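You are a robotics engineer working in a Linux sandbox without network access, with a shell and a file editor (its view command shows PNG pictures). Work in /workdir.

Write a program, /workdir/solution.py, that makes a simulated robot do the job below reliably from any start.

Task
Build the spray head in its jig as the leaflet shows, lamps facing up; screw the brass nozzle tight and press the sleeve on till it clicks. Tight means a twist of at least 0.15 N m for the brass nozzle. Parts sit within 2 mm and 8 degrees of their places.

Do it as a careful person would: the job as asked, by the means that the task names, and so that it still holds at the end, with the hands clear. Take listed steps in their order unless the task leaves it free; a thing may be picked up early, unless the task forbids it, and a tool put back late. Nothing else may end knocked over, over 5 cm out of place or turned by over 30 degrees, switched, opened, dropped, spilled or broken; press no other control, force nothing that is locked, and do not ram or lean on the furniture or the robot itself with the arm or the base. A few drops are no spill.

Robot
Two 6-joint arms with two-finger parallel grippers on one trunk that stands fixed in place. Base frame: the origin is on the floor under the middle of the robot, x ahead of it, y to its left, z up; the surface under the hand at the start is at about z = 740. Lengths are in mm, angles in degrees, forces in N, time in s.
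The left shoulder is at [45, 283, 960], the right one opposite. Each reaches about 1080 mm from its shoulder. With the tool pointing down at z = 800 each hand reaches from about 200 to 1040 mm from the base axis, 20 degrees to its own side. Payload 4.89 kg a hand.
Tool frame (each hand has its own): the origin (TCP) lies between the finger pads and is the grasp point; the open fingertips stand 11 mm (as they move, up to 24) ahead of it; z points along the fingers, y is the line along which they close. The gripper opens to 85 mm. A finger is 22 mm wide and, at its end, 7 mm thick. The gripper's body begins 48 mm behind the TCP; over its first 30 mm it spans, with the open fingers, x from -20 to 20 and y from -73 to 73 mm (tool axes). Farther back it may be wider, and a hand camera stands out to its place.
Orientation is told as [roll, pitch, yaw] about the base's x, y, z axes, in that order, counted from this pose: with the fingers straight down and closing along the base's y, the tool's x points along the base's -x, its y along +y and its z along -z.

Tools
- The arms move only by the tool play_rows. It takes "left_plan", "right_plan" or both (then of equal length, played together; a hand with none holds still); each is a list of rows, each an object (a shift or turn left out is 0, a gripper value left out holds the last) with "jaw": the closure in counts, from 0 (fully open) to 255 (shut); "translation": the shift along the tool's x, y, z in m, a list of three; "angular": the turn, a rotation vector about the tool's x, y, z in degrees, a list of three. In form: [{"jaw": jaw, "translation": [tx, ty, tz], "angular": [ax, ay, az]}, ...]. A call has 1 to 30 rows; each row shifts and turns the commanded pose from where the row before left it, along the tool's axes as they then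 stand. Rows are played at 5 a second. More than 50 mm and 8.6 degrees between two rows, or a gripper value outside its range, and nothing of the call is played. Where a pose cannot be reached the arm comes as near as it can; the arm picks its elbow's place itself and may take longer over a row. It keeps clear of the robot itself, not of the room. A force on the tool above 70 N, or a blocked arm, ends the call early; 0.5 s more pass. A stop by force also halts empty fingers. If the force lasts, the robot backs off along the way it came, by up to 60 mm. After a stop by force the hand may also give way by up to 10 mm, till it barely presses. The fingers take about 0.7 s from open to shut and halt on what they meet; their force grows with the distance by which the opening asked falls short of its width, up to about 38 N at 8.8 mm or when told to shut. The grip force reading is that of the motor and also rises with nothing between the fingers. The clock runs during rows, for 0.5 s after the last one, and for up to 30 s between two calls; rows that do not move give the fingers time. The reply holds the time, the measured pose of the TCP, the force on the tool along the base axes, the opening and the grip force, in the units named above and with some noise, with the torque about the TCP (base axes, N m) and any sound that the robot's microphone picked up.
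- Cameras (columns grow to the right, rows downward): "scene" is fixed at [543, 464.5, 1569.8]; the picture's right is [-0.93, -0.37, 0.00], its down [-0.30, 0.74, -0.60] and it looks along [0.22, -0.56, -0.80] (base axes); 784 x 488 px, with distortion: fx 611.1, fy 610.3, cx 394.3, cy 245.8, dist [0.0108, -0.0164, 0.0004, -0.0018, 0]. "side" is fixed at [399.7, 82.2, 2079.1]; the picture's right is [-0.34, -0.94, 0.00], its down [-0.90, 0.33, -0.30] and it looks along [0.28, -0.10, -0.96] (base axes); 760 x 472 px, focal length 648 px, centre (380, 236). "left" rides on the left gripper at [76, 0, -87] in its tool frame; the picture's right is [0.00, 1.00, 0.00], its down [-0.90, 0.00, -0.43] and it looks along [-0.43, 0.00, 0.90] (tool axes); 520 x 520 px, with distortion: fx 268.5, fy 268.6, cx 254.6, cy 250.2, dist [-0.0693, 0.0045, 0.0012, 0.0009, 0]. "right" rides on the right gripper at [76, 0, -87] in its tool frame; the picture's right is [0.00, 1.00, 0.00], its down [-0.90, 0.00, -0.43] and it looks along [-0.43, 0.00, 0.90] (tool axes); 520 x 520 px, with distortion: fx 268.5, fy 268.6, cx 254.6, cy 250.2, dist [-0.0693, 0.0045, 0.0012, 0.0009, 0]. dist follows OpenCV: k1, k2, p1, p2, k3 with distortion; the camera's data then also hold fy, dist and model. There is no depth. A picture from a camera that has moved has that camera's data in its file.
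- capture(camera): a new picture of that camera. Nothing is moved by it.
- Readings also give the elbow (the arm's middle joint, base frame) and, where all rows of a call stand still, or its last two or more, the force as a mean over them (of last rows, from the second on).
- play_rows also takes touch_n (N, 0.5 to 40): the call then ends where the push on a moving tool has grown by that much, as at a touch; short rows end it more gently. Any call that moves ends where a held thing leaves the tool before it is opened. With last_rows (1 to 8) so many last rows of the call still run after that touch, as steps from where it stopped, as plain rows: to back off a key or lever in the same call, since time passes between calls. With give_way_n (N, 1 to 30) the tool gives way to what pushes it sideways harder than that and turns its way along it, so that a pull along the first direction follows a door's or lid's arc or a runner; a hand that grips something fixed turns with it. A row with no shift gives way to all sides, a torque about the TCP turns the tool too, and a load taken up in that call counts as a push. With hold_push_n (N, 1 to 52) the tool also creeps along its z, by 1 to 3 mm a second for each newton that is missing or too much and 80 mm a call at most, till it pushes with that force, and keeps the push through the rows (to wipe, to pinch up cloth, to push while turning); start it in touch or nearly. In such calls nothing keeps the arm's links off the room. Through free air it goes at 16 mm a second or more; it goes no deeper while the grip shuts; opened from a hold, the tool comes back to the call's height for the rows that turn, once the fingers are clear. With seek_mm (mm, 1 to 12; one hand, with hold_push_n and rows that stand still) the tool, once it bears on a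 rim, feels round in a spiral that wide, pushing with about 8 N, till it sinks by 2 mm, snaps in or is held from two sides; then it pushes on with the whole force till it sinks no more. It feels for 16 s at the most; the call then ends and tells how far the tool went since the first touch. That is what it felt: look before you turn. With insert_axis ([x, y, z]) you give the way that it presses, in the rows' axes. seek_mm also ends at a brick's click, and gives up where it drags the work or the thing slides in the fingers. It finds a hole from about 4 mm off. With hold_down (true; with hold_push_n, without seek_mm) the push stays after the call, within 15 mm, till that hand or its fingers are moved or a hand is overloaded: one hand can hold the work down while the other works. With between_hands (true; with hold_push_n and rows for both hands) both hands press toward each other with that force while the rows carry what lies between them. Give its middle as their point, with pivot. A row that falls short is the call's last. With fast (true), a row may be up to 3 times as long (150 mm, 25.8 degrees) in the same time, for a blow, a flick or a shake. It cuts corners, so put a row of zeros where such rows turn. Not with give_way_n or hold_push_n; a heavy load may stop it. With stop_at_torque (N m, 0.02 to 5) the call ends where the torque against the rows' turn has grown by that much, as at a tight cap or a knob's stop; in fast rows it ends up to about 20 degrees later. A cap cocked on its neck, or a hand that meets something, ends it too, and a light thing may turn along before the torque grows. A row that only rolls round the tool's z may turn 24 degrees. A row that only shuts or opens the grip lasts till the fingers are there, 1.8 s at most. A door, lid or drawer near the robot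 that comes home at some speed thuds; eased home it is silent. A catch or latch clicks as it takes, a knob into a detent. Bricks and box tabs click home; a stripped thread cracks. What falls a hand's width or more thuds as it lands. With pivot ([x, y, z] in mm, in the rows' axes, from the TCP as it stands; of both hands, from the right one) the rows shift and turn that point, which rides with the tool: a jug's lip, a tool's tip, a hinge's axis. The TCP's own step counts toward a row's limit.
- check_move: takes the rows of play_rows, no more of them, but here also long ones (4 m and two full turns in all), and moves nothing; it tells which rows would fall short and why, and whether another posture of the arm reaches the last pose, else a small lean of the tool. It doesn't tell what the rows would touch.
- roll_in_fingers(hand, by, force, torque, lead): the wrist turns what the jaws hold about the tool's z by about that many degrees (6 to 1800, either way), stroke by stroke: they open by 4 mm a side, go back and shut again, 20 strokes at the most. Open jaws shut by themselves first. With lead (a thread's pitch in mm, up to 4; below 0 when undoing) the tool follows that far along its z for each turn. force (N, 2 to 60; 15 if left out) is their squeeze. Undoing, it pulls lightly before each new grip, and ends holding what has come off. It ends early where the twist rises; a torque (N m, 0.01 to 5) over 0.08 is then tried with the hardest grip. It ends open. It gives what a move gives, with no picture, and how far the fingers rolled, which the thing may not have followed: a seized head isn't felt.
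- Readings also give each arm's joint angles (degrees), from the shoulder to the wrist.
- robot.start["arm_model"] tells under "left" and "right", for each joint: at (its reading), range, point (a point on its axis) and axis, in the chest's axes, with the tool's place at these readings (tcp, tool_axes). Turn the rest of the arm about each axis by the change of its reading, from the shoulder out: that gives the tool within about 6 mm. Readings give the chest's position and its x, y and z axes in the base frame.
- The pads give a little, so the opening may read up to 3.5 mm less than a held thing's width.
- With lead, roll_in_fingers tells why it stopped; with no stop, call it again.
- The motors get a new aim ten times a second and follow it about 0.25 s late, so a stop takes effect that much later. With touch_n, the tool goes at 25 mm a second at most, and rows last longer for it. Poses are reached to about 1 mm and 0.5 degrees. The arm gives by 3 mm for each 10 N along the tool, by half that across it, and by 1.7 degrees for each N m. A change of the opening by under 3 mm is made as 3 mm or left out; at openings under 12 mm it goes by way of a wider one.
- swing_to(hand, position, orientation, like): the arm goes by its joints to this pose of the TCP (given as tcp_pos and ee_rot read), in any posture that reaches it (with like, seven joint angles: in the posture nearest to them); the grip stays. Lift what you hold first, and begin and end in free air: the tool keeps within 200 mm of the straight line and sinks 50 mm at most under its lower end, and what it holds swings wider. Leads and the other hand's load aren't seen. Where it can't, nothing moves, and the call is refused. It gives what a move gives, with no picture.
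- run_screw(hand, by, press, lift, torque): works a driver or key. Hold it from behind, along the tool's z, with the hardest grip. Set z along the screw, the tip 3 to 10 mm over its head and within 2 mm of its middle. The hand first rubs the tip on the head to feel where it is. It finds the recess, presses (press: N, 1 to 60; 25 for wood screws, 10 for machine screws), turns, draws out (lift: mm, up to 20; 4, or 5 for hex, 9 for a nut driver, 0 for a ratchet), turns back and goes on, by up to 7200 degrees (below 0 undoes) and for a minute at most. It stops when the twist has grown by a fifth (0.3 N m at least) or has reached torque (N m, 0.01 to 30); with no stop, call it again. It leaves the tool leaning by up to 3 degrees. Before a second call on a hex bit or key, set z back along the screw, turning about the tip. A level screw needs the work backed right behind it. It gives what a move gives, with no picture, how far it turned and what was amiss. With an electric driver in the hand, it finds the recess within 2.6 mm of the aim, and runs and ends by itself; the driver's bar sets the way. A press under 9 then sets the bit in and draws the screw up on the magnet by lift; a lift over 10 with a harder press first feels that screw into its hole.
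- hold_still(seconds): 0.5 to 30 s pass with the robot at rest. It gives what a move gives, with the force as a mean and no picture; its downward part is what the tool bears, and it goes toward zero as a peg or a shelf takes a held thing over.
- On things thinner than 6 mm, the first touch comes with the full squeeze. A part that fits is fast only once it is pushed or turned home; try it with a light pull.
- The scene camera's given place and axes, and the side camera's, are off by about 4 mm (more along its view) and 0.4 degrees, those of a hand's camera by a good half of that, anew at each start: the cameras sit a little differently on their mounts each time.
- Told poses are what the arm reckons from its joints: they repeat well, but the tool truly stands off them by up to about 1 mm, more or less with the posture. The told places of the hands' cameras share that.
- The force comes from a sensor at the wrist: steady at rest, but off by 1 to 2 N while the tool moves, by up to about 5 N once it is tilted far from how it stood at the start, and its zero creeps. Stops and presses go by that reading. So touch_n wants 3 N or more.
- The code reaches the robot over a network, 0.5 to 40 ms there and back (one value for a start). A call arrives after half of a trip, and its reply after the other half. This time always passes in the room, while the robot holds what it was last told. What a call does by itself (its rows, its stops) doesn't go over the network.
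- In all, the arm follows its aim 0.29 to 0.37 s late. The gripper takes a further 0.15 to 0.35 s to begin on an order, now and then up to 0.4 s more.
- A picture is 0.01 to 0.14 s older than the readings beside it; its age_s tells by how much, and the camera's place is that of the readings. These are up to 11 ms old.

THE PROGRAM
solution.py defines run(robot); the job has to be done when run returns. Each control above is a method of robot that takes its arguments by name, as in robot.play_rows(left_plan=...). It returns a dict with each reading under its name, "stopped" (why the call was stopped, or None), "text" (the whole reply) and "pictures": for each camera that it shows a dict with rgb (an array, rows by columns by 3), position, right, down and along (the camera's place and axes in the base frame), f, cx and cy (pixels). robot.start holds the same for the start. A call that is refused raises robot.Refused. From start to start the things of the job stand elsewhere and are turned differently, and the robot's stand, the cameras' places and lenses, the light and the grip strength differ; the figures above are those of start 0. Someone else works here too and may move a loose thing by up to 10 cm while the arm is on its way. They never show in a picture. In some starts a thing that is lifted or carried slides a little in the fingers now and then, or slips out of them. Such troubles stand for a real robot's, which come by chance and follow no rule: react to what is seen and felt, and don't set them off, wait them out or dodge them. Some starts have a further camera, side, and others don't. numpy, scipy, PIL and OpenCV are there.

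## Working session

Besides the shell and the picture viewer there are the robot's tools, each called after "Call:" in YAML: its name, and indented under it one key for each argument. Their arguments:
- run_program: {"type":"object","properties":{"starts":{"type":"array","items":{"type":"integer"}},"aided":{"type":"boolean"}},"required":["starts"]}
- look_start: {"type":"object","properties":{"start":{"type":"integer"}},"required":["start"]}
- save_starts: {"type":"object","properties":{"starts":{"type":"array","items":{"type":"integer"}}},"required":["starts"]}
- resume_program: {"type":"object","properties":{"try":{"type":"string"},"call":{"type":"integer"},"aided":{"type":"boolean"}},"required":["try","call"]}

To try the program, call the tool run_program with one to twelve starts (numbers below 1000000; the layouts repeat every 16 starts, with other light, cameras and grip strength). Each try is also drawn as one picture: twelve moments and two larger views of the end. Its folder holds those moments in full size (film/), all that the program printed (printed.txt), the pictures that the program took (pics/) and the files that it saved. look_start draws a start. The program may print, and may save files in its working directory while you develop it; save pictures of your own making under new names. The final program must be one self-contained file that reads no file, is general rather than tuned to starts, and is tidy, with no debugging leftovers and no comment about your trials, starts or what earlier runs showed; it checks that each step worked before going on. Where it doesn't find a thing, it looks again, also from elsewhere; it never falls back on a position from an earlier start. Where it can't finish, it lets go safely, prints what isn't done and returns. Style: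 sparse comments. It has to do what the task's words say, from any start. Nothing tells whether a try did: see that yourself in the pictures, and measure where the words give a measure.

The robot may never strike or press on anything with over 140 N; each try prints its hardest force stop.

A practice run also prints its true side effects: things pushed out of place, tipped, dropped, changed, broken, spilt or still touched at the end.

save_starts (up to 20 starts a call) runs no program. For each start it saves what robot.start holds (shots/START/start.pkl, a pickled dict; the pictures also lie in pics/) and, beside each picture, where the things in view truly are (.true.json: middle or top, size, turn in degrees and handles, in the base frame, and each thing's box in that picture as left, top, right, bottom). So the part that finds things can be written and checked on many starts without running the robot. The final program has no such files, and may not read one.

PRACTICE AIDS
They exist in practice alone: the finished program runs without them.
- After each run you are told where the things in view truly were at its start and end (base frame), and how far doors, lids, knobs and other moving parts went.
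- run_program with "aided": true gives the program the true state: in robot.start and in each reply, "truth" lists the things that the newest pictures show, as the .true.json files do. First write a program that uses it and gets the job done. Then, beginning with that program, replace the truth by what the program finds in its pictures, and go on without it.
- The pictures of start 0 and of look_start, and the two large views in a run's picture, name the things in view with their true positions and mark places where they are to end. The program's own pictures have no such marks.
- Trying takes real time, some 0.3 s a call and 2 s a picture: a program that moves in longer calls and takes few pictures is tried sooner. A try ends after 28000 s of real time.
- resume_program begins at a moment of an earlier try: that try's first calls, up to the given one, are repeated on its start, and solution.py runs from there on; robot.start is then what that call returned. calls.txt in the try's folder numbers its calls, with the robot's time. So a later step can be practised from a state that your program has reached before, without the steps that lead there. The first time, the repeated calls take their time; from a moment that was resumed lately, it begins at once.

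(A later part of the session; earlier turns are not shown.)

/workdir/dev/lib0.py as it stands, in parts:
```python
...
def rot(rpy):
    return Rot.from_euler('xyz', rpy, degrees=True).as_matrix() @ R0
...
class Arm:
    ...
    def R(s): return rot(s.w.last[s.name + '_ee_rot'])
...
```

View /tmp/b.png

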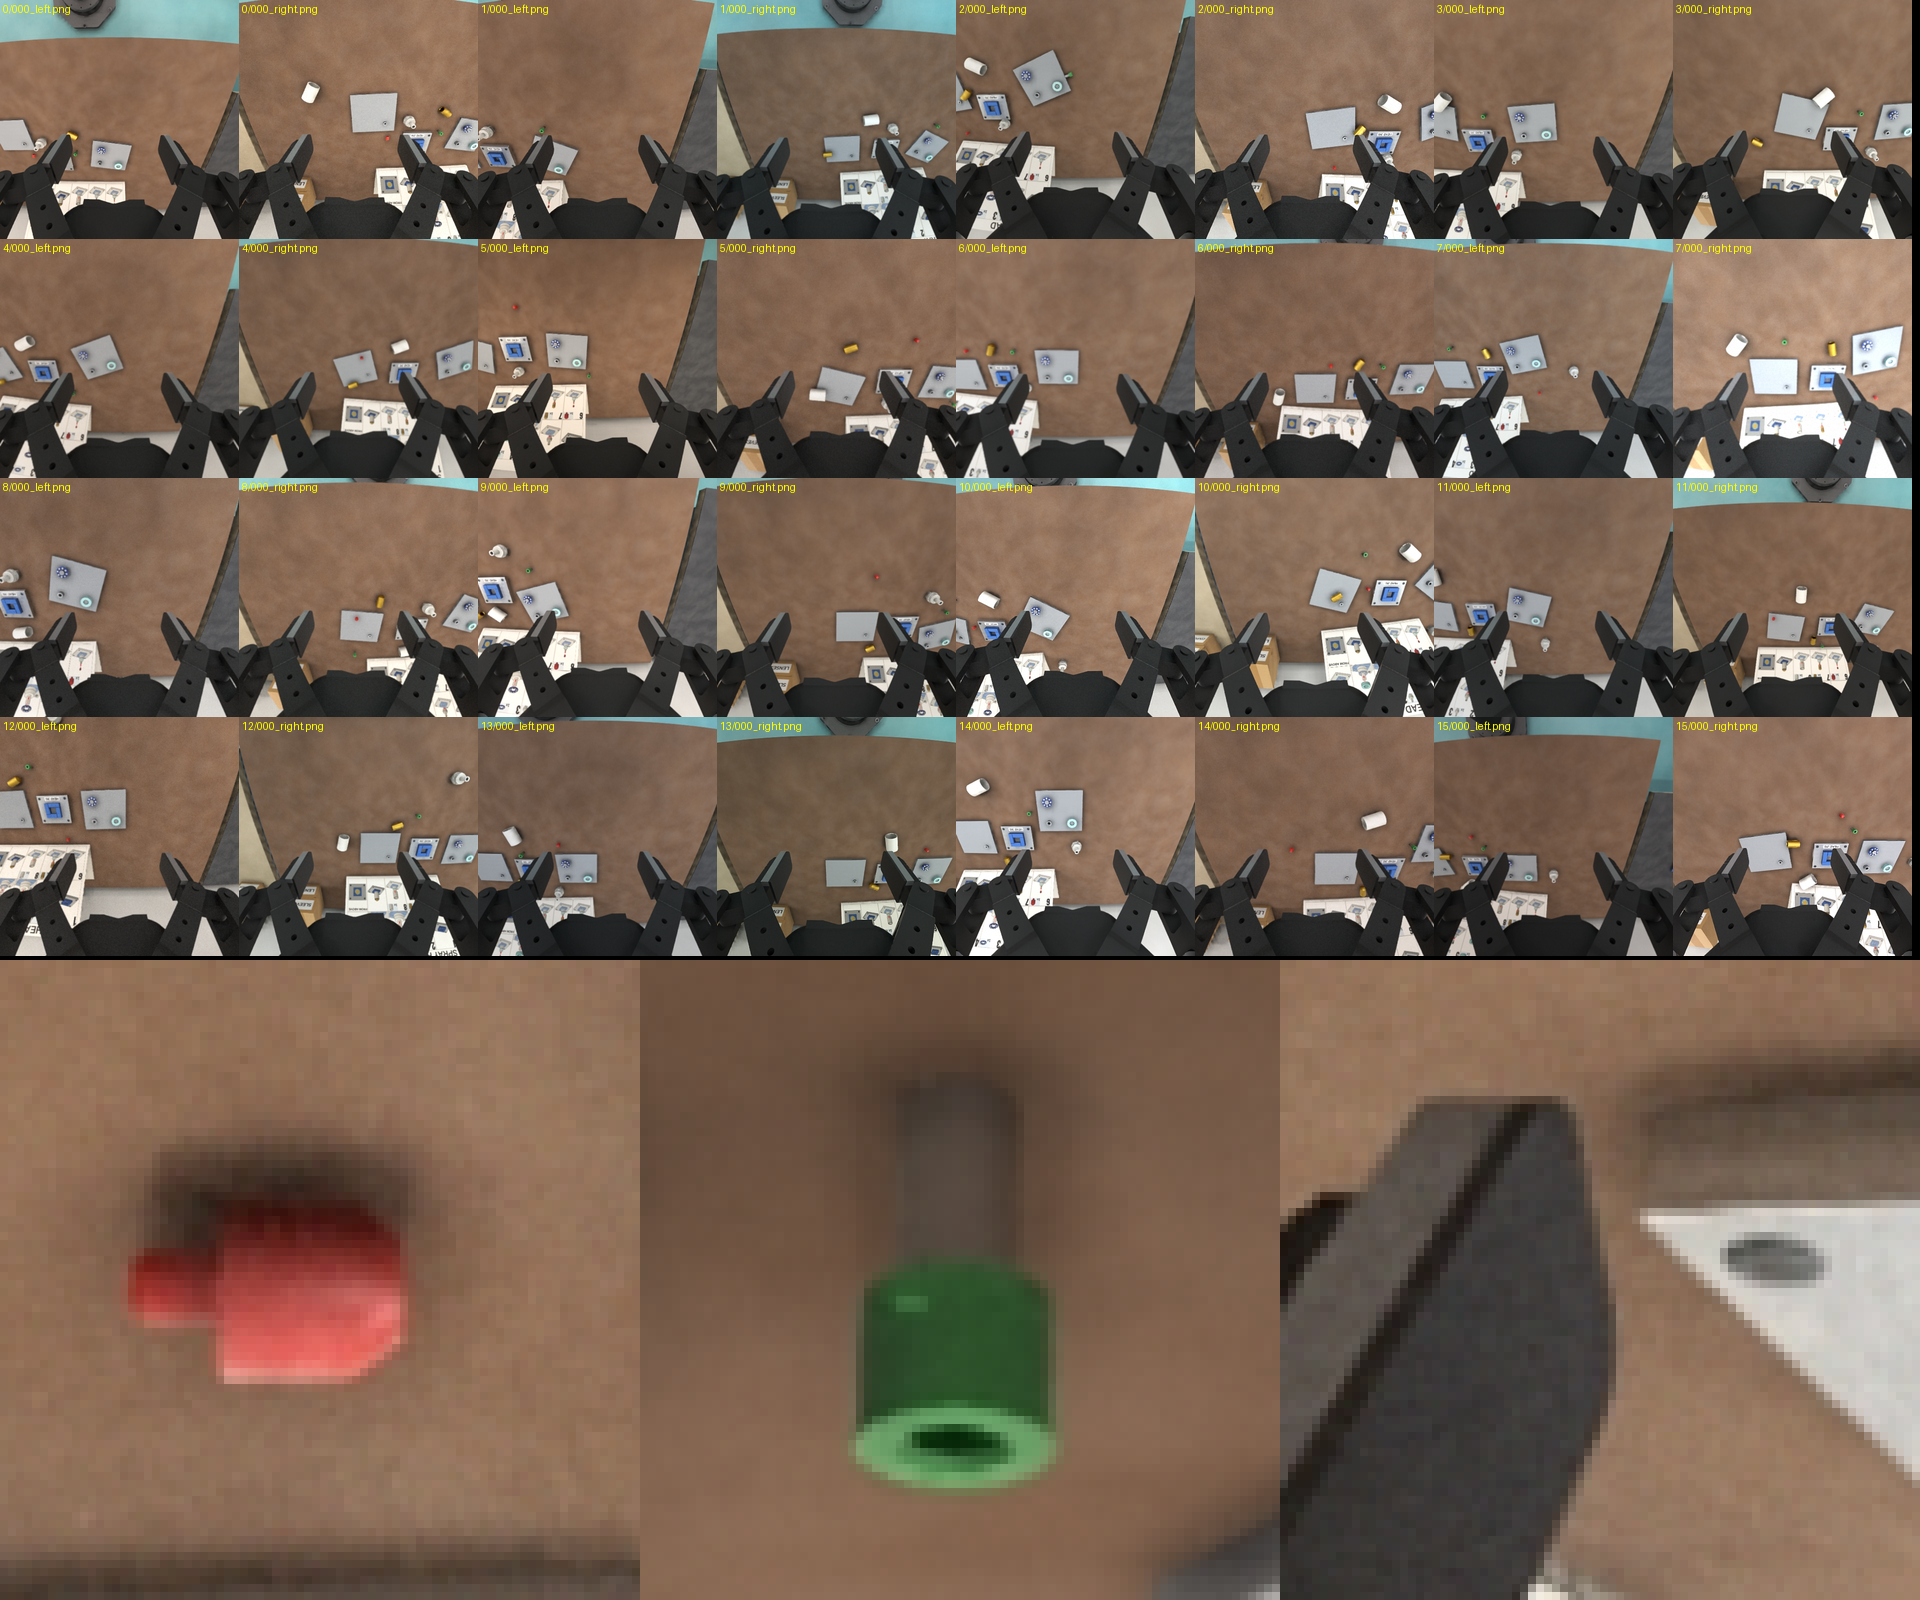

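```bash
cd /workdir; cat > /tmp/t.py <<'EOF'
import pickle,numpy as np,json,glob,cv2
exec(open('dev/lib0.py').read())
np.set_printoptions(suppress=True,precision=3,linewidth=200)
for i in range(0,16):
    s=pickle.load(open(f'shots/{i}/start.pkl','rb'))
    for h in ('left','right'):
        p=s['pictures'][h]; R=rot(s[h+'_ee_rot']); t=np.array(s[h+'_tcp_pos'])
        a=p['rgb'][90:250,100:420].reshape(-1,3); m=np.median(a,0)
        f=np.median(p['rgb'][480:515,220:300].reshape(-1,3),0)
        if i<8: print(i,h[0],R.T@(p['position']-t),R.T@p['along'],R.T@p['right'],p['f'],p['cx'],p['cy'],p['dist'][:2],m,np.log(m/m[1])[[0,2]],f)
for f in sorted(glob.glob('runs/00[234]*/pics/*t.png')):
    a=cv2.imread(f)[:,:,::-1]; print(f[5:8],f[-13:-4],np.median(a[5:120].reshape(-1,3),0),np.median(a[480:515,220:300].reshape(-1,3),0),end=' | ')
EOF
python3 /tmp/t.py; python3 -c "import torch" ; python3 -c "import matplotlib; print('mpl')"; python3 -c "import sklearn"
```

```text
0 l [ 75.405   1.284 -87.302] [-0.43  -0.002  0.903] [0.    1.    0.002] 268.5 254.6 250.2 [-0.069  0.004] [142. 107.  84.] [ 0.283 -0.242] [40. 39. 38.]
0 r [ 76.5  -0.5 -87.5] [-0.43  -0.003  0.903] [-0.001  1.     0.003] 268.5 254.6 250.2 [-0.069  0.004] [148. 114.  89.] [ 0.261 -0.248] [46. 46. 44.]
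1 l [ 76.548  -0.695 -87.437] [-0.431  0.     0.902] [0.002 1.    0.001] 268.5 254.6 250.2 [-0.069  0.004] [130.  99.  78.] [ 0.272 -0.238] [40. 40. 39.]
1 r [ 74.647  -0.278 -87.531] [-0.431  0.     0.902] [0.003 1.    0.001] 268.5 254.6 250.2 [-0.069  0.004] [119.  98.  81.] [ 0.194 -0.191] [35. 39. 40.]
2 l [ 76.5    -0.119 -87.2  ] [-0.431 -0.     0.902] [-0.001  1.    -0.   ] 268.5 254.6 250.2 [-0.069  0.004] [127. 100.  80.] [ 0.239 -0.223] [33. 34. 33.]
2 r [ 75.099  -0.578 -87.601] [-0.431 -0.     0.902] [0. 1. 0.] 268.5 254.6 250.2 [-0.069  0.004] [142. 113.  92.] [ 0.228 -0.206] [45. 46. 45.]
3 l [ 76.5   0.6 -87.1] [-0.431 -0.     0.902] [0.001 1.    0.001] 268.5 254.6 250.2 [-0.069  0.004] [132. 103.  82.] [ 0.248 -0.228] [36. 37. 36.]
3 r [ 75.695  -0.753 -87.464] [-0.43   0.     0.903] [ 0.  1. -0.] 268.5 254.6 250.2 [-0.069  0.004] [135. 107.  85.] [ 0.232 -0.23 ] [39. 40. 39.]
4 l [ 75.248  -1.    -87.331] [-0.43  -0.001  0.903] [-0.002  1.     0.001] 268.5 254.6 250.2 [-0.069  0.004] [130.  99.  77.] [ 0.272 -0.251] [36. 36. 35.]
4 r [ 75.001   0.722 -87.499] [-0.431 -0.002  0.902] [-0.001  1.     0.001] 268.5 254.6 250.2 [-0.069  0.004] [126.  98.  77.] [ 0.251 -0.241] [36. 37. 36.]
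5 l [ 75.3   1.1 -87.2] [-0.43  -0.     0.903] [0.001 1.    0.001] 268.5 254.6 250.2 [-0.069  0.004] [139. 104.  79.] [ 0.29  -0.275] [34. 32. 30.]
5 r [ 76.4    -0.033 -87.2  ] [-0.429  0.001  0.903] [0.003 1.    0.   ] 268.5 254.6 250.2 [-0.069  0.004] [134. 103.  82.] [ 0.263 -0.228] [35. 34. 34.]
6 l [ 74.9   0.8 -87.3] [-0.43  -0.001  0.903] [-0.001  1.     0.001] 268.5 254.6 250.2 [-0.069  0.004] [137. 108.  87.] [ 0.238 -0.216] [36. 38. 38.]
6 r [ 76.352   0.3   -87.267] [-0.431 -0.     0.902] [0.    1.    0.001] 268.5 254.6 250.2 [-0.069  0.004] [128.  99.  80.] [ 0.257 -0.213] [39. 39. 39.]
7 l [ 75.255  -1.422 -87.466] [-0.43   0.001  0.903] [ 0.002  1.    -0.   ] 268.5 254.6 250.2 [-0.069  0.004] [137. 111.  92.] [ 0.21  -0.188] [35. 37. 39.]
7 r [ 75.2   0.8 -87.8] [-0.43  -0.     0.903] [0.002 1.    0.001] 268.5 254.6 250.2 [-0.069  0.004] [178. 145. 122.] [ 0.205 -0.173] [56. 58. 60.]
002 /000_left [143. 174. 172.] [40. 39. 38.] | 002 000_right [147. 113.  89.] [46. 46. 44.] | 002 /003_left [106.  79.  61.] [20. 17. 15.] | 002 /006_left [94. 70. 54.] [16. 14. 12.] | 002 /008_left [94. 71. 55.] [16. 13. 11.] | 002 /011_left [112.  85.  67.] [29. 28. 27.] | 002 /013_left [118.  89.  70.] [30. 27. 25.] | 002 /015_left [104.  79.  62.] [28. 25. 23.] | 002 /018_left [117.  89.  70.] [29. 26. 24.] | 002 /020_left [109.  83.  66.] [28. 25. 24.] | 002 /022_left [115.  88.  69.] [29. 26. 24.] | 002 /024_left [117.  88.  69.] [30. 27. 25.] | 003 /000_left [143. 174. 172.] [40. 39. 38.] | 003 000_right [147. 113.  89.] [46. 46. 44.] | 003 /075_left [132.  99.  78.] [21. 15. 11.] | 003 /080_left [124.  93.  73.] [20. 14. 11.] | 003 /084_left [102.  77.  58.] [20. 15. 11.] | 003 /089_left [110.  83.  65.] [19. 13.  9.] | 003 /094_left [112.  85.  66.] [17. 12.  8.] | 003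 /099_left [105.  79.  62.] [18. 13.  9.] | 004 /000_left [143. 174. 172.] [40. 39. 38.] | 004 000_right [147. 113.  89.] [46. 46. 44.] | 004 046_right [122.  93.  73.] [17. 12.  8.] | 004 051_right [138. 105.  82.] [24. 19. 14.] | 004 057_right [147. 114.  91.] [28. 24. 19.] | 004 063_right [137. 104.  82.] [27. 23. 20.] | 004 067_right [149. 116.  92.] [39. 36. 34.] | 004 070_right [159. 124.  97.] [50. 47. 44.] | 004 072_right [138. 105.  83.] [41. 38. 34.] | 004 /076_left [131.  99.  79.] [32. 29. 27.] | 004 /080_left [169. 167. 168.] [37. 34. 31.] | 004 /082_left [144. 110.  87.] [36. 33. 31.] | 004 089_right [114.  88.  70.] [18. 16. 13.] | Traceback (most recent call last):
  File "<string>", line 1, in <module>
    import torch
ModuleNotFoundError: No module named 'torch'
Traceback (most recent call last):
  File "<string>", line 1, in <module>
    import matplotlib; print('mpl')
    ^^^^^^^^^^^^^^^^^
ModuleNotFoundError: No module named 'matplotlib'
Traceback (most recent call last):
  File "<string>", line 1, in <module>
    import sklearn
ModuleNotFoundError: No module named 'sklearn'
```

```bash
mkdir -p /workdir/src && cd /workdir && cat > src/a_geom.py <<'EOF'
"""Builds the spray head in its jig. Millimetres and degrees, base frame unless told otherwise."""
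from collections import namedtuple

import cv2
import numpy as np
from scipy.spatial.transform import Rotation

TABLE = 740.0
X, Y, Z = np.eye(3)
TOOL_DOWN = np.diag([-1.0, 1.0, -1.0])


class Trouble(Exception):
    """A step did not work; looking again and repeating it may help."""


# ---------------------------------------------------------------- geometry

def norm(v):
    return np.linalg.norm(v, axis=-1)


def unit(v):
    v = np.asarray(v, float)
    return v / np.maximum(norm(v), 1e-9)[..., None]


def turn(rotvec):
    return Rotation.from_rotvec(rotvec, degrees=True).as_matrix()


def turn_of(R):
    return Rotation.from_matrix(R).as_rotvec(degrees=True)


def angle(a, b):
    return float(np.degrees(np.arccos(np.clip(unit(a) @ unit(b), -1, 1))))


def swing(a, b):
    """The shortest rotation that takes direction a to direction b."""
    axis = np.cross(a, b)
    if norm(axis) < 1e-6:
        axis = np.cross(a, X if abs(a[0]) < 0.9 else Y)
    return turn(unit(axis) * angle(a, b))


def wrap(a, period=360.0):
    return (a + period / 2) % period - period / 2


def heading(v):
    return float(np.degrees(np.arctan2(v[1], v[0])))


def level(yaw):
    return turn(Z * yaw)[:, 0]


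def at_height(p, z):
    return np.array([p[0], p[1], z], float)


def tool_axes(yaw, pitch=0.0):
    """Fingers down; a negative pitch swings them towards the heading and lowers the camera."""
    return turn(Z * yaw) @ turn(Y * pitch) @ TOOL_DOWN


class Pose:
    def __init__(self, p, R=np.eye(3)):
        self.p, self.R = np.array(p, float), np.array(R, float)

    def __matmul__(self, other):
        return Pose(self.p + self.R @ other.p, self.R @ other.R)

    def inverse(self):
        return Pose(-self.R.T @ self.p, self.R.T)

    def out(self, points):
        return np.asarray(points) @ self.R.T + self.p

    def into(self, points):
        return (np.asarray(points) - self.p) @ self.R

    def moved(self, shift):
        return Pose(self.p + shift, self.R)

    @property
    def axis(self):
        return self.R[:, 2]


# ---------------------------------------------------------------- shapes

Edges = namedtuple("Edges", "point tangent face_a face_b colour")


class Box:
    def __init__(self, low, high, colour="dark", yaw=0.0):
        low, high = np.minimum(low, high), np.maximum(low, high)
        self.frame = Pose((0, 0, 0), turn(Z * yaw)) @ Pose((low + high) / 2)
        self.half, self.colour = (high - low) / 2, colour
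        rows = []
        for i in range(3):
            e, a, b = np.roll(np.eye(3), -i, axis=0)
            count = int(np.clip(self.half[i], 2, 16))
            for s in ((np.arange(count) + 0.5) / count * 1.8 - 0.9):
                for fa, fb in ((a, b), (a, -b), (-a, b), (-a, -b)):
                    rows.append(((s * e + fa + fb) * self.half, e, fa, fb))
        point, *directions = np.array(rows).transpose(1, 0, 2)
        self.fixed = Edges(self.frame.out(point), *(d @ self.frame.R.T for d in directions),
                           np.full(len(point), colour))

    def edges(self, eye):
        return self.fixed

    def hides(self, points, eye, margin):
        start = self.frame.into(points)
        ray = self.frame.into(eye) - start
        ray[np.abs(ray) < 1e-9] = 1e-9
        a, b = (-self.half - margin - start) / ray, (self.half + margin - start) / ray
        near, far = np.minimum(a, b).max(1), np.maximum(a, b).min(1)
        return (near < far) & (far > 0) & (near < 1)

    def distance(self, points):
        return norm(np.maximum(np.abs(self.frame.into(points)) - self.half, 0))


class Lathe:
    """A turned solid: a closed (radius, height) outline, running up the outside and down the bore."""
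    CELL = 0.1

    def __init__(self, outline, colour, z=0.0):
        self.outline = np.array(outline, float) + (0, z)
        self.colour = colour
        along = unit(np.roll(self.outline, -1, axis=0) - self.outline)
        self.normals = np.c_[along[:, 1], -along[:, 0]]
        self.low, self.high = self.outline[:, 1].min(), self.outline[:, 1].max()
        self.radius = self.outline[:, 0].max()
        rims = []
        for i, (r, h) in enumerate(self.outline):
            if r > 0 and along[i - 1, 0] * along[i, 1] - along[i - 1, 1] * along[i, 0] > 0.05:
                t = np.linspace(0, 2 * np.pi, int(np.clip(4 * r, 16, 48)), endpoint=False)
                radial = np.c_[np.cos(t), np.sin(t), 0 * t]
                rims.append([radial * r + Z * h, np.cross(Z, radial)]
                            + [radial * n[0] + Z * n[1] for n in (self.normals[i - 1], self.normals[i])])
        self.rims = [np.concatenate(column) for column in zip(*rims)]
        cells = np.round((self.outline - (0, self.low - 2)) / self.CELL).astype(np.int32)
        solid = np.zeros((cells[:, 1].max() + 21, cells[:, 0].max() + 21), np.uint8)
        cv2.fillPoly(solid, [cells], 1)
        self.depth = (cv2.distanceTransform(solid, cv2.DIST_L2, 3)
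                      - cv2.distanceTransform(1 - solid, cv2.DIST_L2, 3)) * self.CELL

    def edges(self, eye):
        columns = [[c] for c in self.rims]
        away, towards = np.hypot(eye[0], eye[1]), np.arctan2(eye[1], eye[0])
        for a, b, n in zip(self.outline, np.roll(self.outline, -1, axis=0), self.normals):
            if n[0] < 0.1:
                continue
            cosine = (n @ a - n[1] * eye[2]) / (n[0] * away + 1e-9)
            if abs(cosine) >= 1:
                continue
            count = int(np.clip(norm(b - a) / 1.3, 1, 20))
            rh = a + (b - a) * ((np.arange(count) + 0.5) / count)[:, None]
            for t in towards + np.arccos(cosine) * np.array([-1, 1]):
                radial = np.array([np.cos(t), np.sin(t), 0])
                face = radial * n[0] + Z * n[1]
                sight = unit(eye - radial * a[0] - Z * a[1])
                columns[0].append(rh[:, :1] * radial + rh[:, 1:] * Z)
                for column, v in zip(columns[1:], (Z * n[0] - radial * n[1], face + 0.3 * sight, face - 0.3 * sight)):
                    column.append(np.tile(v, (count, 1)))
        columns = [np.concatenate(c) for c in columns]
        return Edges(*columns, np.full(len(columns[0]), self.colour))

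    def hides(self, points, eye, margin):
        ray = unit(eye - points)
        reach = np.hypot(self.radius, (self.high - self.low) / 2) + 1
        nearest = ((Z * (self.low + self.high) / 2 - points) * ray).sum(1)
        steps = np.maximum(nearest[:, None] + np.arange(-reach, reach, 1.0), 0.4)
        q = points[:, None] + ray[:, None] * steps[..., None]
        col = np.minimum(np.hypot(q[..., 0], q[..., 1]) / self.CELL, self.depth.shape[1] - 1)
        row = np.clip((q[..., 2] - self.low + 2) / self.CELL, 0, self.depth.shape[0] - 1)
        return (self.depth[(row + 0.5).astype(int), (col + 0.5).astype(int)] > -margin).any(1)

    def distance(self, points):
        radial = np.maximum(np.hypot(points[:, 0], points[:, 1]) - self.radius, 0)
        return np.hypot(radial, np.maximum(np.maximum(self.low - points[:, 2], points[:, 2] - self.high), 0))


def tube(outer, inner, low, high, colour):
    return Lathe([(inner, low), (outer, low), (outer, high), (inner, high)], colour)


def fingertip(opening):
    """How far the fingertips stand ahead of the TCP."""
    return float(np.interp(opening, (0, 9, 15, 25, 35, 45, 65, 75, 85.3),
                           (24.3, 24.5, 24.4, 24.0, 23.1, 21.8, 17.8, 14.8, 11.0)))


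def pads(opening):
    tip, half = fingertip(opening), opening / 2
    return [Box((-11, s * half, tip - 37), (11, s * (half + 7), tip)) for s in (-1, 1)]


def gripper(opening):
    tip, half = fingertip(opening), opening / 2
    shapes = pads(opening) + [Box((-20, -half - 42, -80), (20, half + 42, -48)), Box((-42, -42, -170), (42, 42, -72))]
    for s in (-1, 1):
        shapes += [Box((-8, s * (half + 7), tip - 37), (8, s * (half + 13), tip - 6)),
                   Box((-14, s * (half + 3), -52), (14, s * (half + 30), tip - 33))]
    return shapes
EOF
cat > src/b_vision.py <<'EOF'


# ---------------------------------------------------------------- pictures

TABLE_COLOUR = np.array([140.0, 107.0, 84.0])


def ramp(x, low, high):
    return np.clip((x - low) / (high - low), 0, 1)


def chroma(image):
    log = np.log(image + 8)
    return log[..., 0] - log[..., 1], log[..., 2] - log[..., 1], image[..., 1]


COLOURS = {
    "red": lambda u, v, g: ramp(u + 0.6 * np.minimum(v, 0.1), 0.28, 0.48),
    "green": lambda u, v, g: ramp(-u, 0.08, 0.26) * ramp(-v, 0.10, 0.24),
    "mint": lambda u, v, g: ramp(-u, 0.05, 0.13) * ramp(-v - 0.6 * u, -0.02, 0.05) * ramp(v, -0.24, -0.16) * ramp(g, 40, 60),
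    "gold": lambda u, v, g: ramp(-v - u, 0.14, 0.36) * ramp(u, -0.06, 0.04),
    "blue": lambda u, v, g: ramp(v, 0.14, 0.32),
    "white": lambda u, v, g: ramp(u - v, 0.40, 0.26) * ramp(np.abs(u + v), 0.20, 0.10) * ramp(u - v, -0.16, -0.08) * ramp(g, 55, 85),
    "steel": lambda u, v, g: ramp(u - v, 0.44, 0.32) * ramp(np.abs(u + v), 0.24, 0.14) * ramp(g, 160, 120),
    "dark": lambda u, v, g: ramp(u - v, 0.44, 0.30) * ramp(g, 150, 110),
}


def sample(image, at):
    flat = at.reshape(-1, 2).astype(np.float32)
    padded = np.pad(flat, ((0, -len(flat) % 1000), (0, 0))).reshape(-1, 1000, 2)
    values = cv2.remap(image, padded, None, cv2.INTER_LINEAR, borderMode=cv2.BORDER_REPLICATE)
    return values.reshape(-1, *image.shape[2:])[:len(flat)].reshape(*at.shape[:-1], *image.shape[2:])


class View:
    """A picture, colour-balanced on the table top, with its camera and the grippers that stand in its way."""

    def __init__(self, picture, camera, blockers=()):
        self.camera, self.blockers = camera, list(blockers)
        self.focal = np.array([picture["f"], picture.get("fy", picture["f"])], float)
        self.centre = np.array([picture["cx"], picture["cy"]], float)
        self.dist = np.array(picture.get("dist", np.zeros(5)), float)
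        raw = np.asarray(picture["rgb"], np.float32)
        self.size = np.array(raw.shape[1::-1])
        few = cv2.blur(raw, (5, 5))[::4, ::4]
        u, v, g = chroma(few)
        brown = (u > 0.12) & (u < 0.38) & (v < -0.10) & (v > -0.36) & (g > 45)
        gain = TABLE_COLOUR / np.median(few[brown], axis=0) if brown.sum() > 300 else np.ones(3)
        self.clipped = raw.min(2) > 243
        self.image = (raw * gain).astype(np.float32)
        self.image[self.clipped] = self.image[self.clipped].mean(1, keepdims=True)
        self.chroma = chroma(cv2.GaussianBlur(self.image, (0, 0), 0.6))
        self.layers = {}

    def layer(self, colour):
        """The picture with a fourth channel: how much each pixel looks like that colour."""
        if colour not in self.layers:
            self.layers[colour] = np.dstack([self.image, COLOURS[colour](*self.chroma)]).astype(np.float32)
        return self.layers[colour]

    def project(self, points):
        q = self.camera.into(points)
        xy = np.clip(q[..., :2] / np.maximum(q[..., 2:], 1e-3), -1.6, 1.6)
        x, y = xy[..., 0], xy[..., 1]
        k1, k2, p1, p2, k3 = self.dist
        r2 = x * x + y * y
        bend = np.stack([2 * p1 * x * y + p2 * (r2 + 2 * x * x), p1 * (r2 + 2 * y * y) + 2 * p2 * x * y], -1)
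        return (xy * (1 + r2 * (k1 + r2 * (k2 + r2 * k3)))[..., None] + bend) * self.focal + self.centre

    def on_level(self, pixels, z):
        """Where the rays through these pixels meet the height z."""
        flat = (np.asarray(pixels, float).reshape(-1, 1, 2) - self.centre) / self.focal
        xy = cv2.undistortPoints(flat, np.eye(3), self.dist).reshape(-1, 2)
        ray = np.c_[xy, np.ones(len(xy))] @ self.camera.R.T
        points = self.camera.p + ray * ((z - self.camera.p[2]) / np.minimum(ray[:, 2], -0.02))[:, None]
        return points.reshape(*np.shape(pixels)[:-1], 3)

    def scale(self, point):
        """Pixels per millimetre at a point."""
        return self.focal[0] / max(self.camera.into(point)[2], 1.0)

    def sees(self, points, others=()):
        pixels = self.project(points)
        seen = ((pixels > 4) & (pixels < self.size - 5)).all(1) & (self.camera.into(points)[:, 2] > 10)
        for shapes, pose in [*self.blockers, *others]:
            local, eye = pose.into(points), pose.into(self.camera.p)
            for shape in shapes:
                seen &= ~shape.hides(local, eye, 0.7)
        return seen


# ---------------------------------------------------------------- fitting shapes to edges

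Trace = namedtuple("Trace", "point pixel normal outline colour")
Fit = namedtuple("Fit", "pose score share count")


def trace(shapes, pose, view, others=()):
    """The edges that a thing at this pose would show, with normals that point off the thing."""
    eye = pose.into(view.camera.p)
    e = Edges(*(np.concatenate(c) for c in zip(*(s.edges(eye) for s in shapes))))
    sight = unit(eye - e.point)
    a, b = (sight * e.face_a).sum(1), (sight * e.face_b).sum(1)
    keep = np.flatnonzero(np.maximum(a, b) > 0)
    for shape in shapes:
        keep = keep[~shape.hides(e.point[keep], eye, -0.18)]
    keep = keep[view.sees(pose.out(e.point[keep]), others)]
    e = Edges(*(c[keep] for c in e))
    pixel = view.project(pose.out(e.point))
    tangent = unit(view.project(pose.out(e.point + 0.1 * e.tangent)) - pixel)
    normal = tangent[:, ::-1] * (1, -1)
    outward = view.project(pose.out(e.point + 0.1 * (e.face_a + e.face_b))) - pixel
    normal *= np.where((normal * outward).sum(1) < 0, -1, 1)[:, None]
    return Trace(e.point, pixel, normal, np.minimum(a, b)[keep] <= 0, e.colour)


def read_across(view, t, pixels):
    values = np.zeros((*pixels.shape[:-1], 4), np.float32)
    for colour in set(t.colour):
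        pick = t.colour == colour
        values[pick] = sample(view.layer(colour), pixels[pick])
    return values


def evidence(inner, outer, outline):
    """How much the colours on two sides speak for an edge of the thing between them (0 to 1)."""
    step = norm(inner[..., :3] - outer[..., :3])
    step = step / (step + 14 + 0.1 * np.minimum(inner[..., 1], outer[..., 1]))
    mine, beyond = inner[..., 3], outer[..., 3]
    return step * np.where(outline, (0.1 + 0.9 * mine) * (1 - 0.55 * beyond), 0.1 + 0.4 * np.maximum(mine, beyond))


def nearest_edges(view, t, window):
    """For each traced point: the offset in pixels to the best edge across it, and that edge's weight."""
    reach = int(2 * window) + 5
    offsets = np.arange(-reach, reach + 1) * 0.5
    v = read_across(view, t, t.pixel[:, None] + t.normal[:, None] * offsets[:, None])
    slope = norm(v[:, 2:, :3] - v[:, :-2, :3])
    slope = (slope[:, :-2] + 2 * slope[:, 1:-1] + slope[:, 2:])[:, 1:-1]
    before, here, after = slope[:, :-2], slope[:, 1:-1], slope[:, 2:]
    offsets = offsets[4:-4]
    weight = evidence(v[:, :-8], v[:, 8:], t.outline[:, None]) * ((here >= before) & (here > after))
    weight *= here / (here + 25)
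    best = np.argmax(weight * np.exp(-0.5 * (offsets / (0.7 * window)) ** 2), axis=1)
    before, here, after, weight = (c[np.arange(len(best)), best] for c in (before, here, after, weight))
    fine = np.clip(0.5 * (before - after) / np.minimum(before - 2 * here + after, -1e-6), -0.5, 0.5)
    return offsets[best] + 0.5 * fine, weight


def refine(shapes, pose, views, windows=(5, 3, 2, 1.5), slack=(8, 8, 8, 15, 15, 15), others=(), pivot=None):
    """Fits the pose to the edges in the views. slack: how far (mm, degrees; base axes) it may plausibly be off."""
    start, slack = pose, np.array(slack, float)
    pivot = np.zeros(3) if pivot is None else pivot
    for window in windows:
        matches = []
        for view in views:
            t = trace(shapes, pose, view, others)
            if len(t.point):
                offset, weight = nearest_edges(view, t, window)
                matches.append((view, t, t.pixel + t.normal * offset[:, None], weight))
        if not matches:
            return Fit(start, 0.0, 0.0, 0)
        weight = np.concatenate([m[3] for m in matches])
        for _ in range(3):
            middle, rows, errors = pose.out(pivot), [], []
            for view, t, goal, _ in matches:
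                points = pose.out(t.point)
                pixel = view.project(points)
                slope = np.stack([((view.project(points + 0.1 * e) - pixel) * t.normal).sum(1) * 10 for e in (X, Y, Z)], 1)
                rows.append(np.c_[slope, np.radians(np.cross(points - middle, slope))])
                errors.append(((goal - pixel) * t.normal).sum(1))
            J, error = np.concatenate(rows), np.concatenate(errors)
            w = 6 * weight / (1 + (error / (0.3 * window)) ** 2)
            drift = np.r_[middle - start.out(pivot), turn_of(pose.R @ start.R.T)]
            step = np.linalg.solve(J.T @ (J * w[:, None]) + np.diag(slack ** -2), J.T @ (w * error) - drift / slack ** 2)
            R = turn(step[3:]) @ pose.R
            pose = Pose(middle + step[:3] - R @ pivot, R)
    outline = np.concatenate([m[1].outline for m in matches])
    support = weight * np.exp(-0.5 * (error / 0.7) ** 2)
    return Fit(pose, float(support.sum() / (outline.sum() + 0.4 * (~outline).sum() + 8)),
               float((support[outline] > 0.06).sum() / max(outline.sum(), 1)), int(outline.sum()))


def best_shift(shapes, pose, views, shifts, others=(), gap=2.0):
    """The shift that lays the thing's outline best on the pictures, and its score."""
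    total, count = np.zeros(len(shifts)), 8
    for view in views:
        t = trace(shapes, pose, view, others)
        keep = np.flatnonzero(t.outline)
        t = Trace(*(c[keep[::1 + len(keep) // 70]] for c in t))
        if len(t.point):
            points = pose.out(t.point)
            slope = np.stack([view.project(points + e) - t.pixel for e in (X, Y, Z)], 1)
            pixels = t.pixel[:, None] + shifts @ slope
            across = gap * t.normal[:, None]
            total += evidence(read_across(view, t, pixels - across), read_across(view, t, pixels + across), True).sum(0)
            count += len(t.point)
    best = int(np.argmax(total))
    return total[best] / count, pose.moved(shifts[best])


def grid(*spans):
    """All shifts within (reach, step, direction) spans."""
    shifts = np.zeros((1, 3))
    for reach, step, direction in spans:
        line = np.arange(-int(reach / step), int(reach / step) + 1)[:, None] * step * np.asarray(direction)
        shifts = (shifts[:, None] + line).reshape(-1, 3)
    return shifts
EOF
cat > dev/off.py <<'EOF'
import pickle, json, glob, sys, os, time
import numpy as np
np.set_printoptions(suppress=True, precision=2, linewidth=200)
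for _f in sorted(glob.glob('/workdir/src/*.py')): exec(compile(open(_f).read(), _f, 'exec'))
def rpyR(a): return Rotation.from_euler('xyz', a, degrees=True).as_matrix() @ TOOL_DOWN
def told(p):
    R = np.array([p['right'], p['down'], p['along']], float).T
    return Pose(p['position'], Rotation.from_matrix(R).as_matrix())
def loadpic(f):
    p = json.load(open(f.replace('.png', '.json'))); p['rgb'] = cv2.imread(f)[:, :, ::-1].copy(); return p
def draw(view, items, scale=5, pad=14, size=None, others=()):
    ts = [trace(s, p, view, others) for s, p in items]
    allp = np.concatenate([t.pixel for t in ts] + [view.project(items[0][1].p[None])])
    lo = np.floor(allp.min(0) - pad).astype(int); hi = np.ceil(allp.max(0) + pad).astype(int)
    if size:
        side = int((hi - lo).max()); mid = (lo + hi) // 2; lo = mid - side // 2; hi = lo + side; scale = size / side
    img = cv2.copyMakeBorder(np.clip(view.image, 0, 255).astype(np.uint8), 600, 600, 600, 600, cv2.BORDER_CONSTANT)
    lo = np.clip(lo, -590, 1000); hi = np.clip(hi, lo + 5, 1110)
    im = cv2.resize(img[lo[1] + 600:hi[1] + 600, lo[0] + 600:hi[0] + 600], (size, size) if size else None, fx=scale, fy=scale, interpolation=cv2.INTER_CUBIC)
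    for t in ts:
        for q, o in zip(t.pixel, t.outline):
            q = (q - lo + 0.5) * scale - 0.5
            cv2.circle(im, (int(q[0] * 16), int(q[1] * 16)), 20, (255, 0, 255) if o else (0, 255, 255), -1, cv2.LINE_AA, 4)
    return im
def sheet(ims, cols, out='/tmp/b.png', labels=None):
    w = max(i.shape[1] for i in ims); h = max(i.shape[0] for i in ims)
    W = np.zeros((h * ((len(ims) + cols - 1) // cols), w * cols, 3), np.uint8)
    for k, im in enumerate(ims):
        y, x = k // cols * h, k % cols * w
        W[y:y + im.shape[0], x:x + im.shape[1]] = im
        if labels: cv2.putText(W, str(labels[k]), (x + 2, y + 12), 0, 0.42, (255, 255, 0), 1, cv2.LINE_AA)
    cv2.imwrite(out, W[:, :, ::-1])
EOF
cat > /tmp/t.py <<'EOF'
exec(open('/workdir/dev/off.py').read())
ims=[];res=[]
for i in range(16):
    s=pickle.load(open(f'shots/{i}/start.pkl','rb'))
    for h in ('left','right'):
        p=s['pictures'][h]; tool=Pose(s[h+'_tcp_pos'],rpyR(s[h+'_ee_rot']))
        mount=tool.inverse()@told(p)
        v=View(p,mount)
        sh=pads(85.3)
        sc,ps=best_shift(sh,Pose((0,0,0)),[v],grid((4,.8,X),(4,.8,Y),(4,.8,Z)))
        f=refine(sh,ps,[v],slack=(4,4,4,.01,.01,.3))
        m=f.pose.inverse()@mount
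        res.append(np.r_[f.pose.p,m.p,f.score,f.share])
        if i<2: ims.append(draw(v,[(sh,f.pose)],scale=3))
res=np.array(res); print(res[:8]); print(res.mean(0),res.std(0))
sheet(ims,2)
EOF
python3 /tmp/t.py
```

```text
[[ -3.85  -3.36   1.65  79.23   5.   -88.95   0.16   0.4 ]
 [ -3.74  -4.01   4.35  80.25   3.32 -91.85   0.2    0.4 ]
 [ -4.18  -1.74   2.43  80.73   0.94 -89.87   0.22   0.53]
 [ -0.91  -1.81  -3.83  75.55   1.57 -83.7    0.2    0.24]
 [  2.67  -0.26   1.05  73.83  -0.46 -88.25   0.2    0.37]
 [  0.67  -0.06  -3.98  74.42  -1.25 -83.63   0.19   0.4 ]
 [ -5.03  -2.4    1.26  81.52   3.02 -88.36   0.18   0.57]
 [  3.84  -0.38   0.39  71.85  -0.8  -87.85   0.19   0.33]]
[ -0.79  -0.38   0.08  76.64   0.21 -87.45   0.2    0.46] [2.67 2.22 2.95 2.84 2.32 2.92 0.03 0.1 ]
```

View /tmp/b.png

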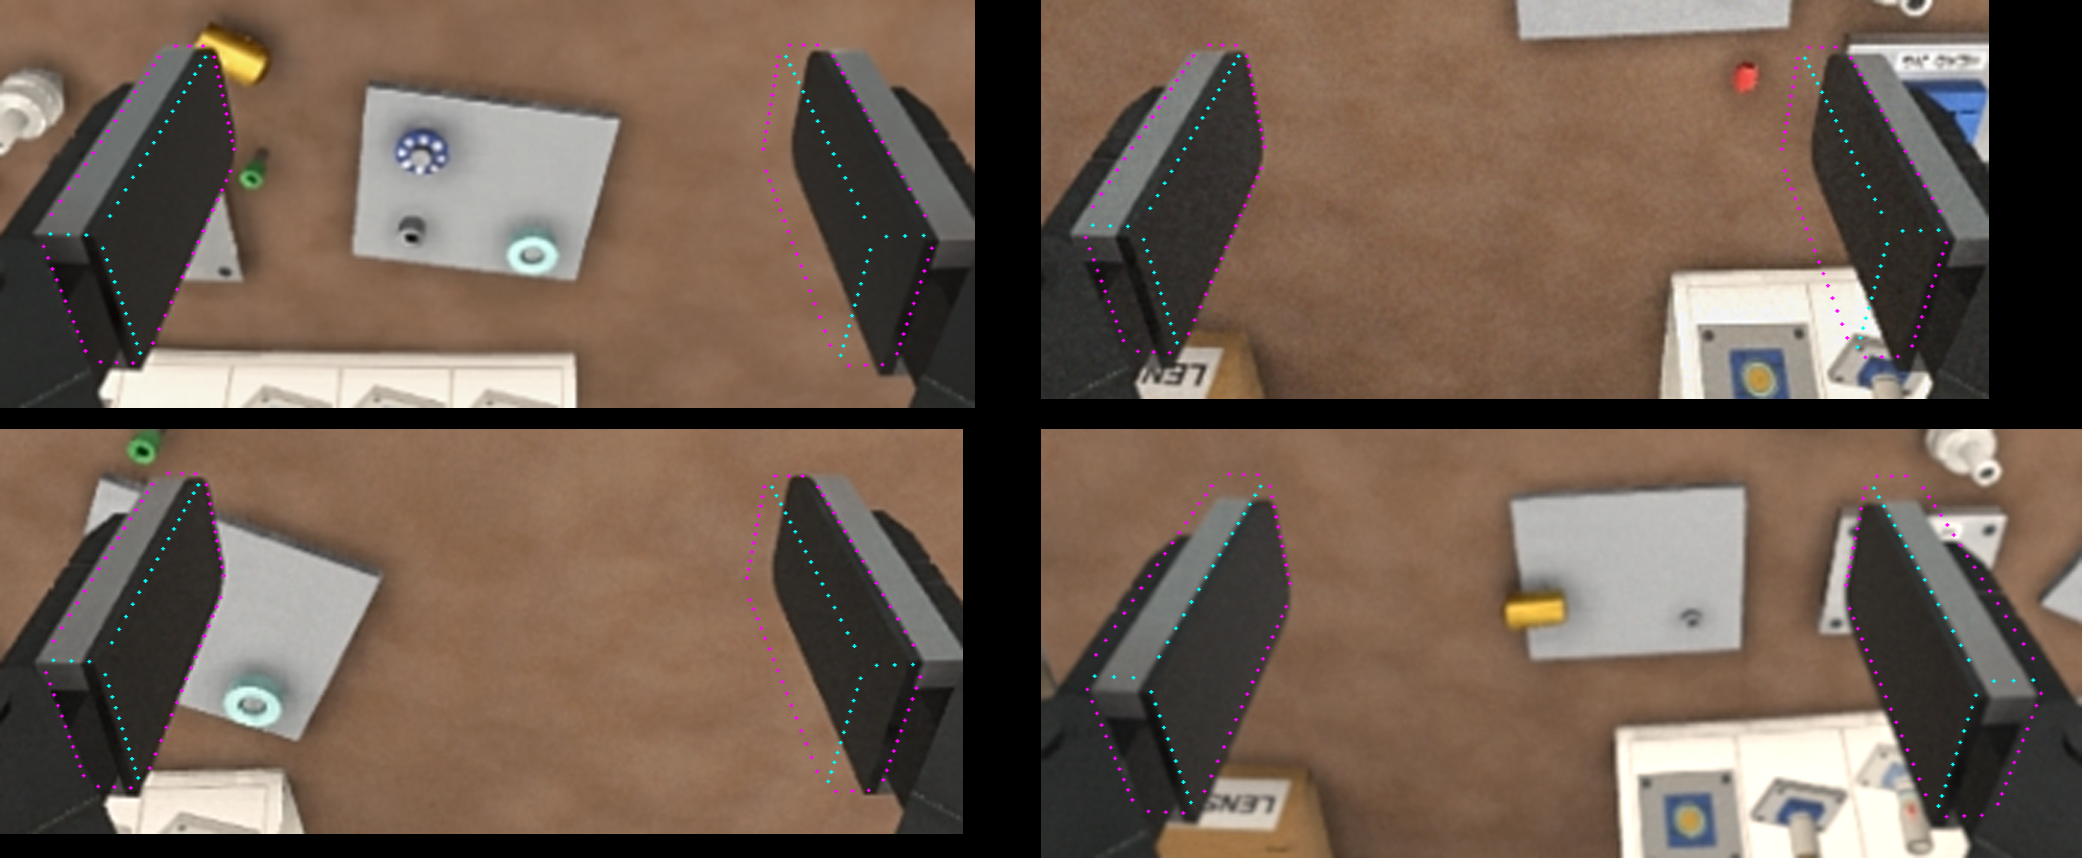

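```bash
cd /workdir && cat >> dev/off.py <<'EOF'
def fit_dims(build, dims, groups, sig, iters=(4,3,2,1.5,1.5), verbose=True):
    """groups: list of [pose, views, slack, prior_pose or None]; refines dims jointly with poses"""
    dims = np.array(dims, float); d0 = dims.copy(); sig = np.array(sig, float); n = len(dims)
    for window in iters:
        sh = build(*dims); shd = [build(*(dims + 0.04 * e)) for e in np.eye(n)]
        H = np.diag(sig ** -2.0); b = -(dims - d0) / sig ** 2; back = []; errs = []
        for g in groups:
            pose, views, slack, prior = g; slack = np.array(slack, float)
            Js, es, ws = [], [], []
            for v in views:
                t = trace(sh, pose, v)
                if not len(t.point): continue
                off, w = nearest_edges(v, t, window)
                pts = pose.out(t.point)
                sl = np.stack([((v.project(pts + 0.1 * e) - t.pixel) * t.normal).sum(1) * 10 for e in (X, Y, Z)], 1)
                eye = pose.into(v.camera.p); cols = []
                a0 = np.concatenate([s.edges(eye).point for s in sh])
                idx = np.argmin(norm(t.point[:, None] - a0[None]), 1)
                for s2 in shd:
                    a1 = np.concatenate([s.edges(eye).point for s in s2])
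                    q = a1[idx] if len(a1) == len(a0) else t.point
                    cols.append(((v.project(pose.out(q)) - t.pixel) * t.normal).sum(1) / 0.04)
                Js.append(np.c_[sl, np.radians(np.cross(pts - pose.p, sl)), np.array(cols).T]); es.append(off); ws.append(6 * w / (1 + (off / (0.35 * window)) ** 2))
            J = np.concatenate(Js); e = np.concatenate(es); w = np.concatenate(ws)
            A = J.T @ (J * w[:, None]); r = J.T @ (w * e); errs.append(np.sqrt((w * e * e).sum() / w.sum()))
            A[:6, :6] += np.diag(slack ** -2.0)
            if prior is not None: r[:6] -= np.r_[pose.p - prior.p, turn_of(pose.R @ prior.R.T)] / slack ** 2
            Ai = np.linalg.inv(A[:6, :6])
            H += A[6:, 6:] - A[6:, :6] @ Ai @ A[:6, 6:]; b += r[6:] - A[6:, :6] @ Ai @ r[:6]
            back.append((Ai, A[:6, 6:], r[:6]))
        dd = np.linalg.solve(H, b); dims += dd
        for g, (Ai, B, r) in zip(groups, back):
            s = Ai @ (r - B @ dd); g[0] = Pose(g[0].p + s[:3], turn(s[3:]) @ g[0].R)
    if verbose: print('dims', dims, '+-', np.sqrt(np.diag(np.linalg.inv(H))), 'rms', np.mean(errs).round(2))
    return dims
EOF
cat > /tmp/t.py <<'EOF'
exec(open('/workdir/dev/off.py').read())
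def build(half,tip,ln,th,w,splay):
    out=[]
    for s in (-1,1):
        b=Box((-w,s*half,tip-ln),(w,s*(half+th),tip))
        out.append(b)
    return out
G=[];M=[]
d=[44.5,11,37.5,7,11,0]
for i in range(16):
    s=pickle.load(open(f'shots/{i}/start.pkl','rb'))
    for h in ('left','right'):
        p=s['pictures'][h]; tool=Pose(s[h+'_tcp_pos'],rpyR(s[h+'_ee_rot']))
        mount=tool.inverse()@told(p); M.append(mount)
        v=View(p,mount)
        sc,ps=best_shift(build(*d),Pose((0,0,0)),[v],grid((4,.8,X),(4,.8,Y),(4,.8,Z)))
        G.append([ps,[v],(1.5,1.5,1.5,.2,.2,.2),Pose((0,0,0))])
d=fit_dims(build,d,G,[3,3,3,2,2,1],iters=(5,4,3,3,2,2,1.5,1.5))
res=np.array([np.r_[g[0].p,turn_of(g[0].R),(g[0].inverse()@m).p] for g,m in zip(G,M)])
print(res[:8]); print(res.mean(0),res.std(0))
sheet([draw(g[1][0],[(build(*d),g[0])],scale=3) for g in G[:4]],2)
EOF
python3 /tmp/t.py
```

```text
dims [43.05  8.52 37.05  8.55  9.32  0.  ] +- [0.15 0.43 0.14 0.04 0.04 1.  ] rms 0.37
[[  1.55   0.89  -1.99   0.25  -0.03  -0.02  73.81   0.05 -85.36]
 [  1.9    0.03  -0.93   0.16   0.03  -0.01  74.64  -0.75 -86.54]
 [  1.46   1.94  -1.16   0.4   -0.03  -0.25  75.05  -2.91 -86.3 ]
 [ -1.99  -0.44  -2.69   0.31  -0.17  -0.36  76.38   0.18 -85.07]
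 [  1.17   0.04   4.78   0.02   0.03   0.1   75.38  -0.32 -91.94]
 [ -0.74   0.26  -0.71  -0.15  -0.04   0.18  75.77  -0.85 -86.94]
 [  0.73   1.79  -3.41  -0.03  -0.08   0.05  75.65  -1.22 -83.79]
 [  2.5   -0.27   4.1    0.28  -0.    -0.29  73.19  -0.56 -91.56]]
[  0.19   1.15  -0.02   0.16  -0.02  -0.08  75.65  -1.2  -87.37] [2.25 1.9  2.78 0.19 0.06 0.2  2.25 1.84 2.76]
```

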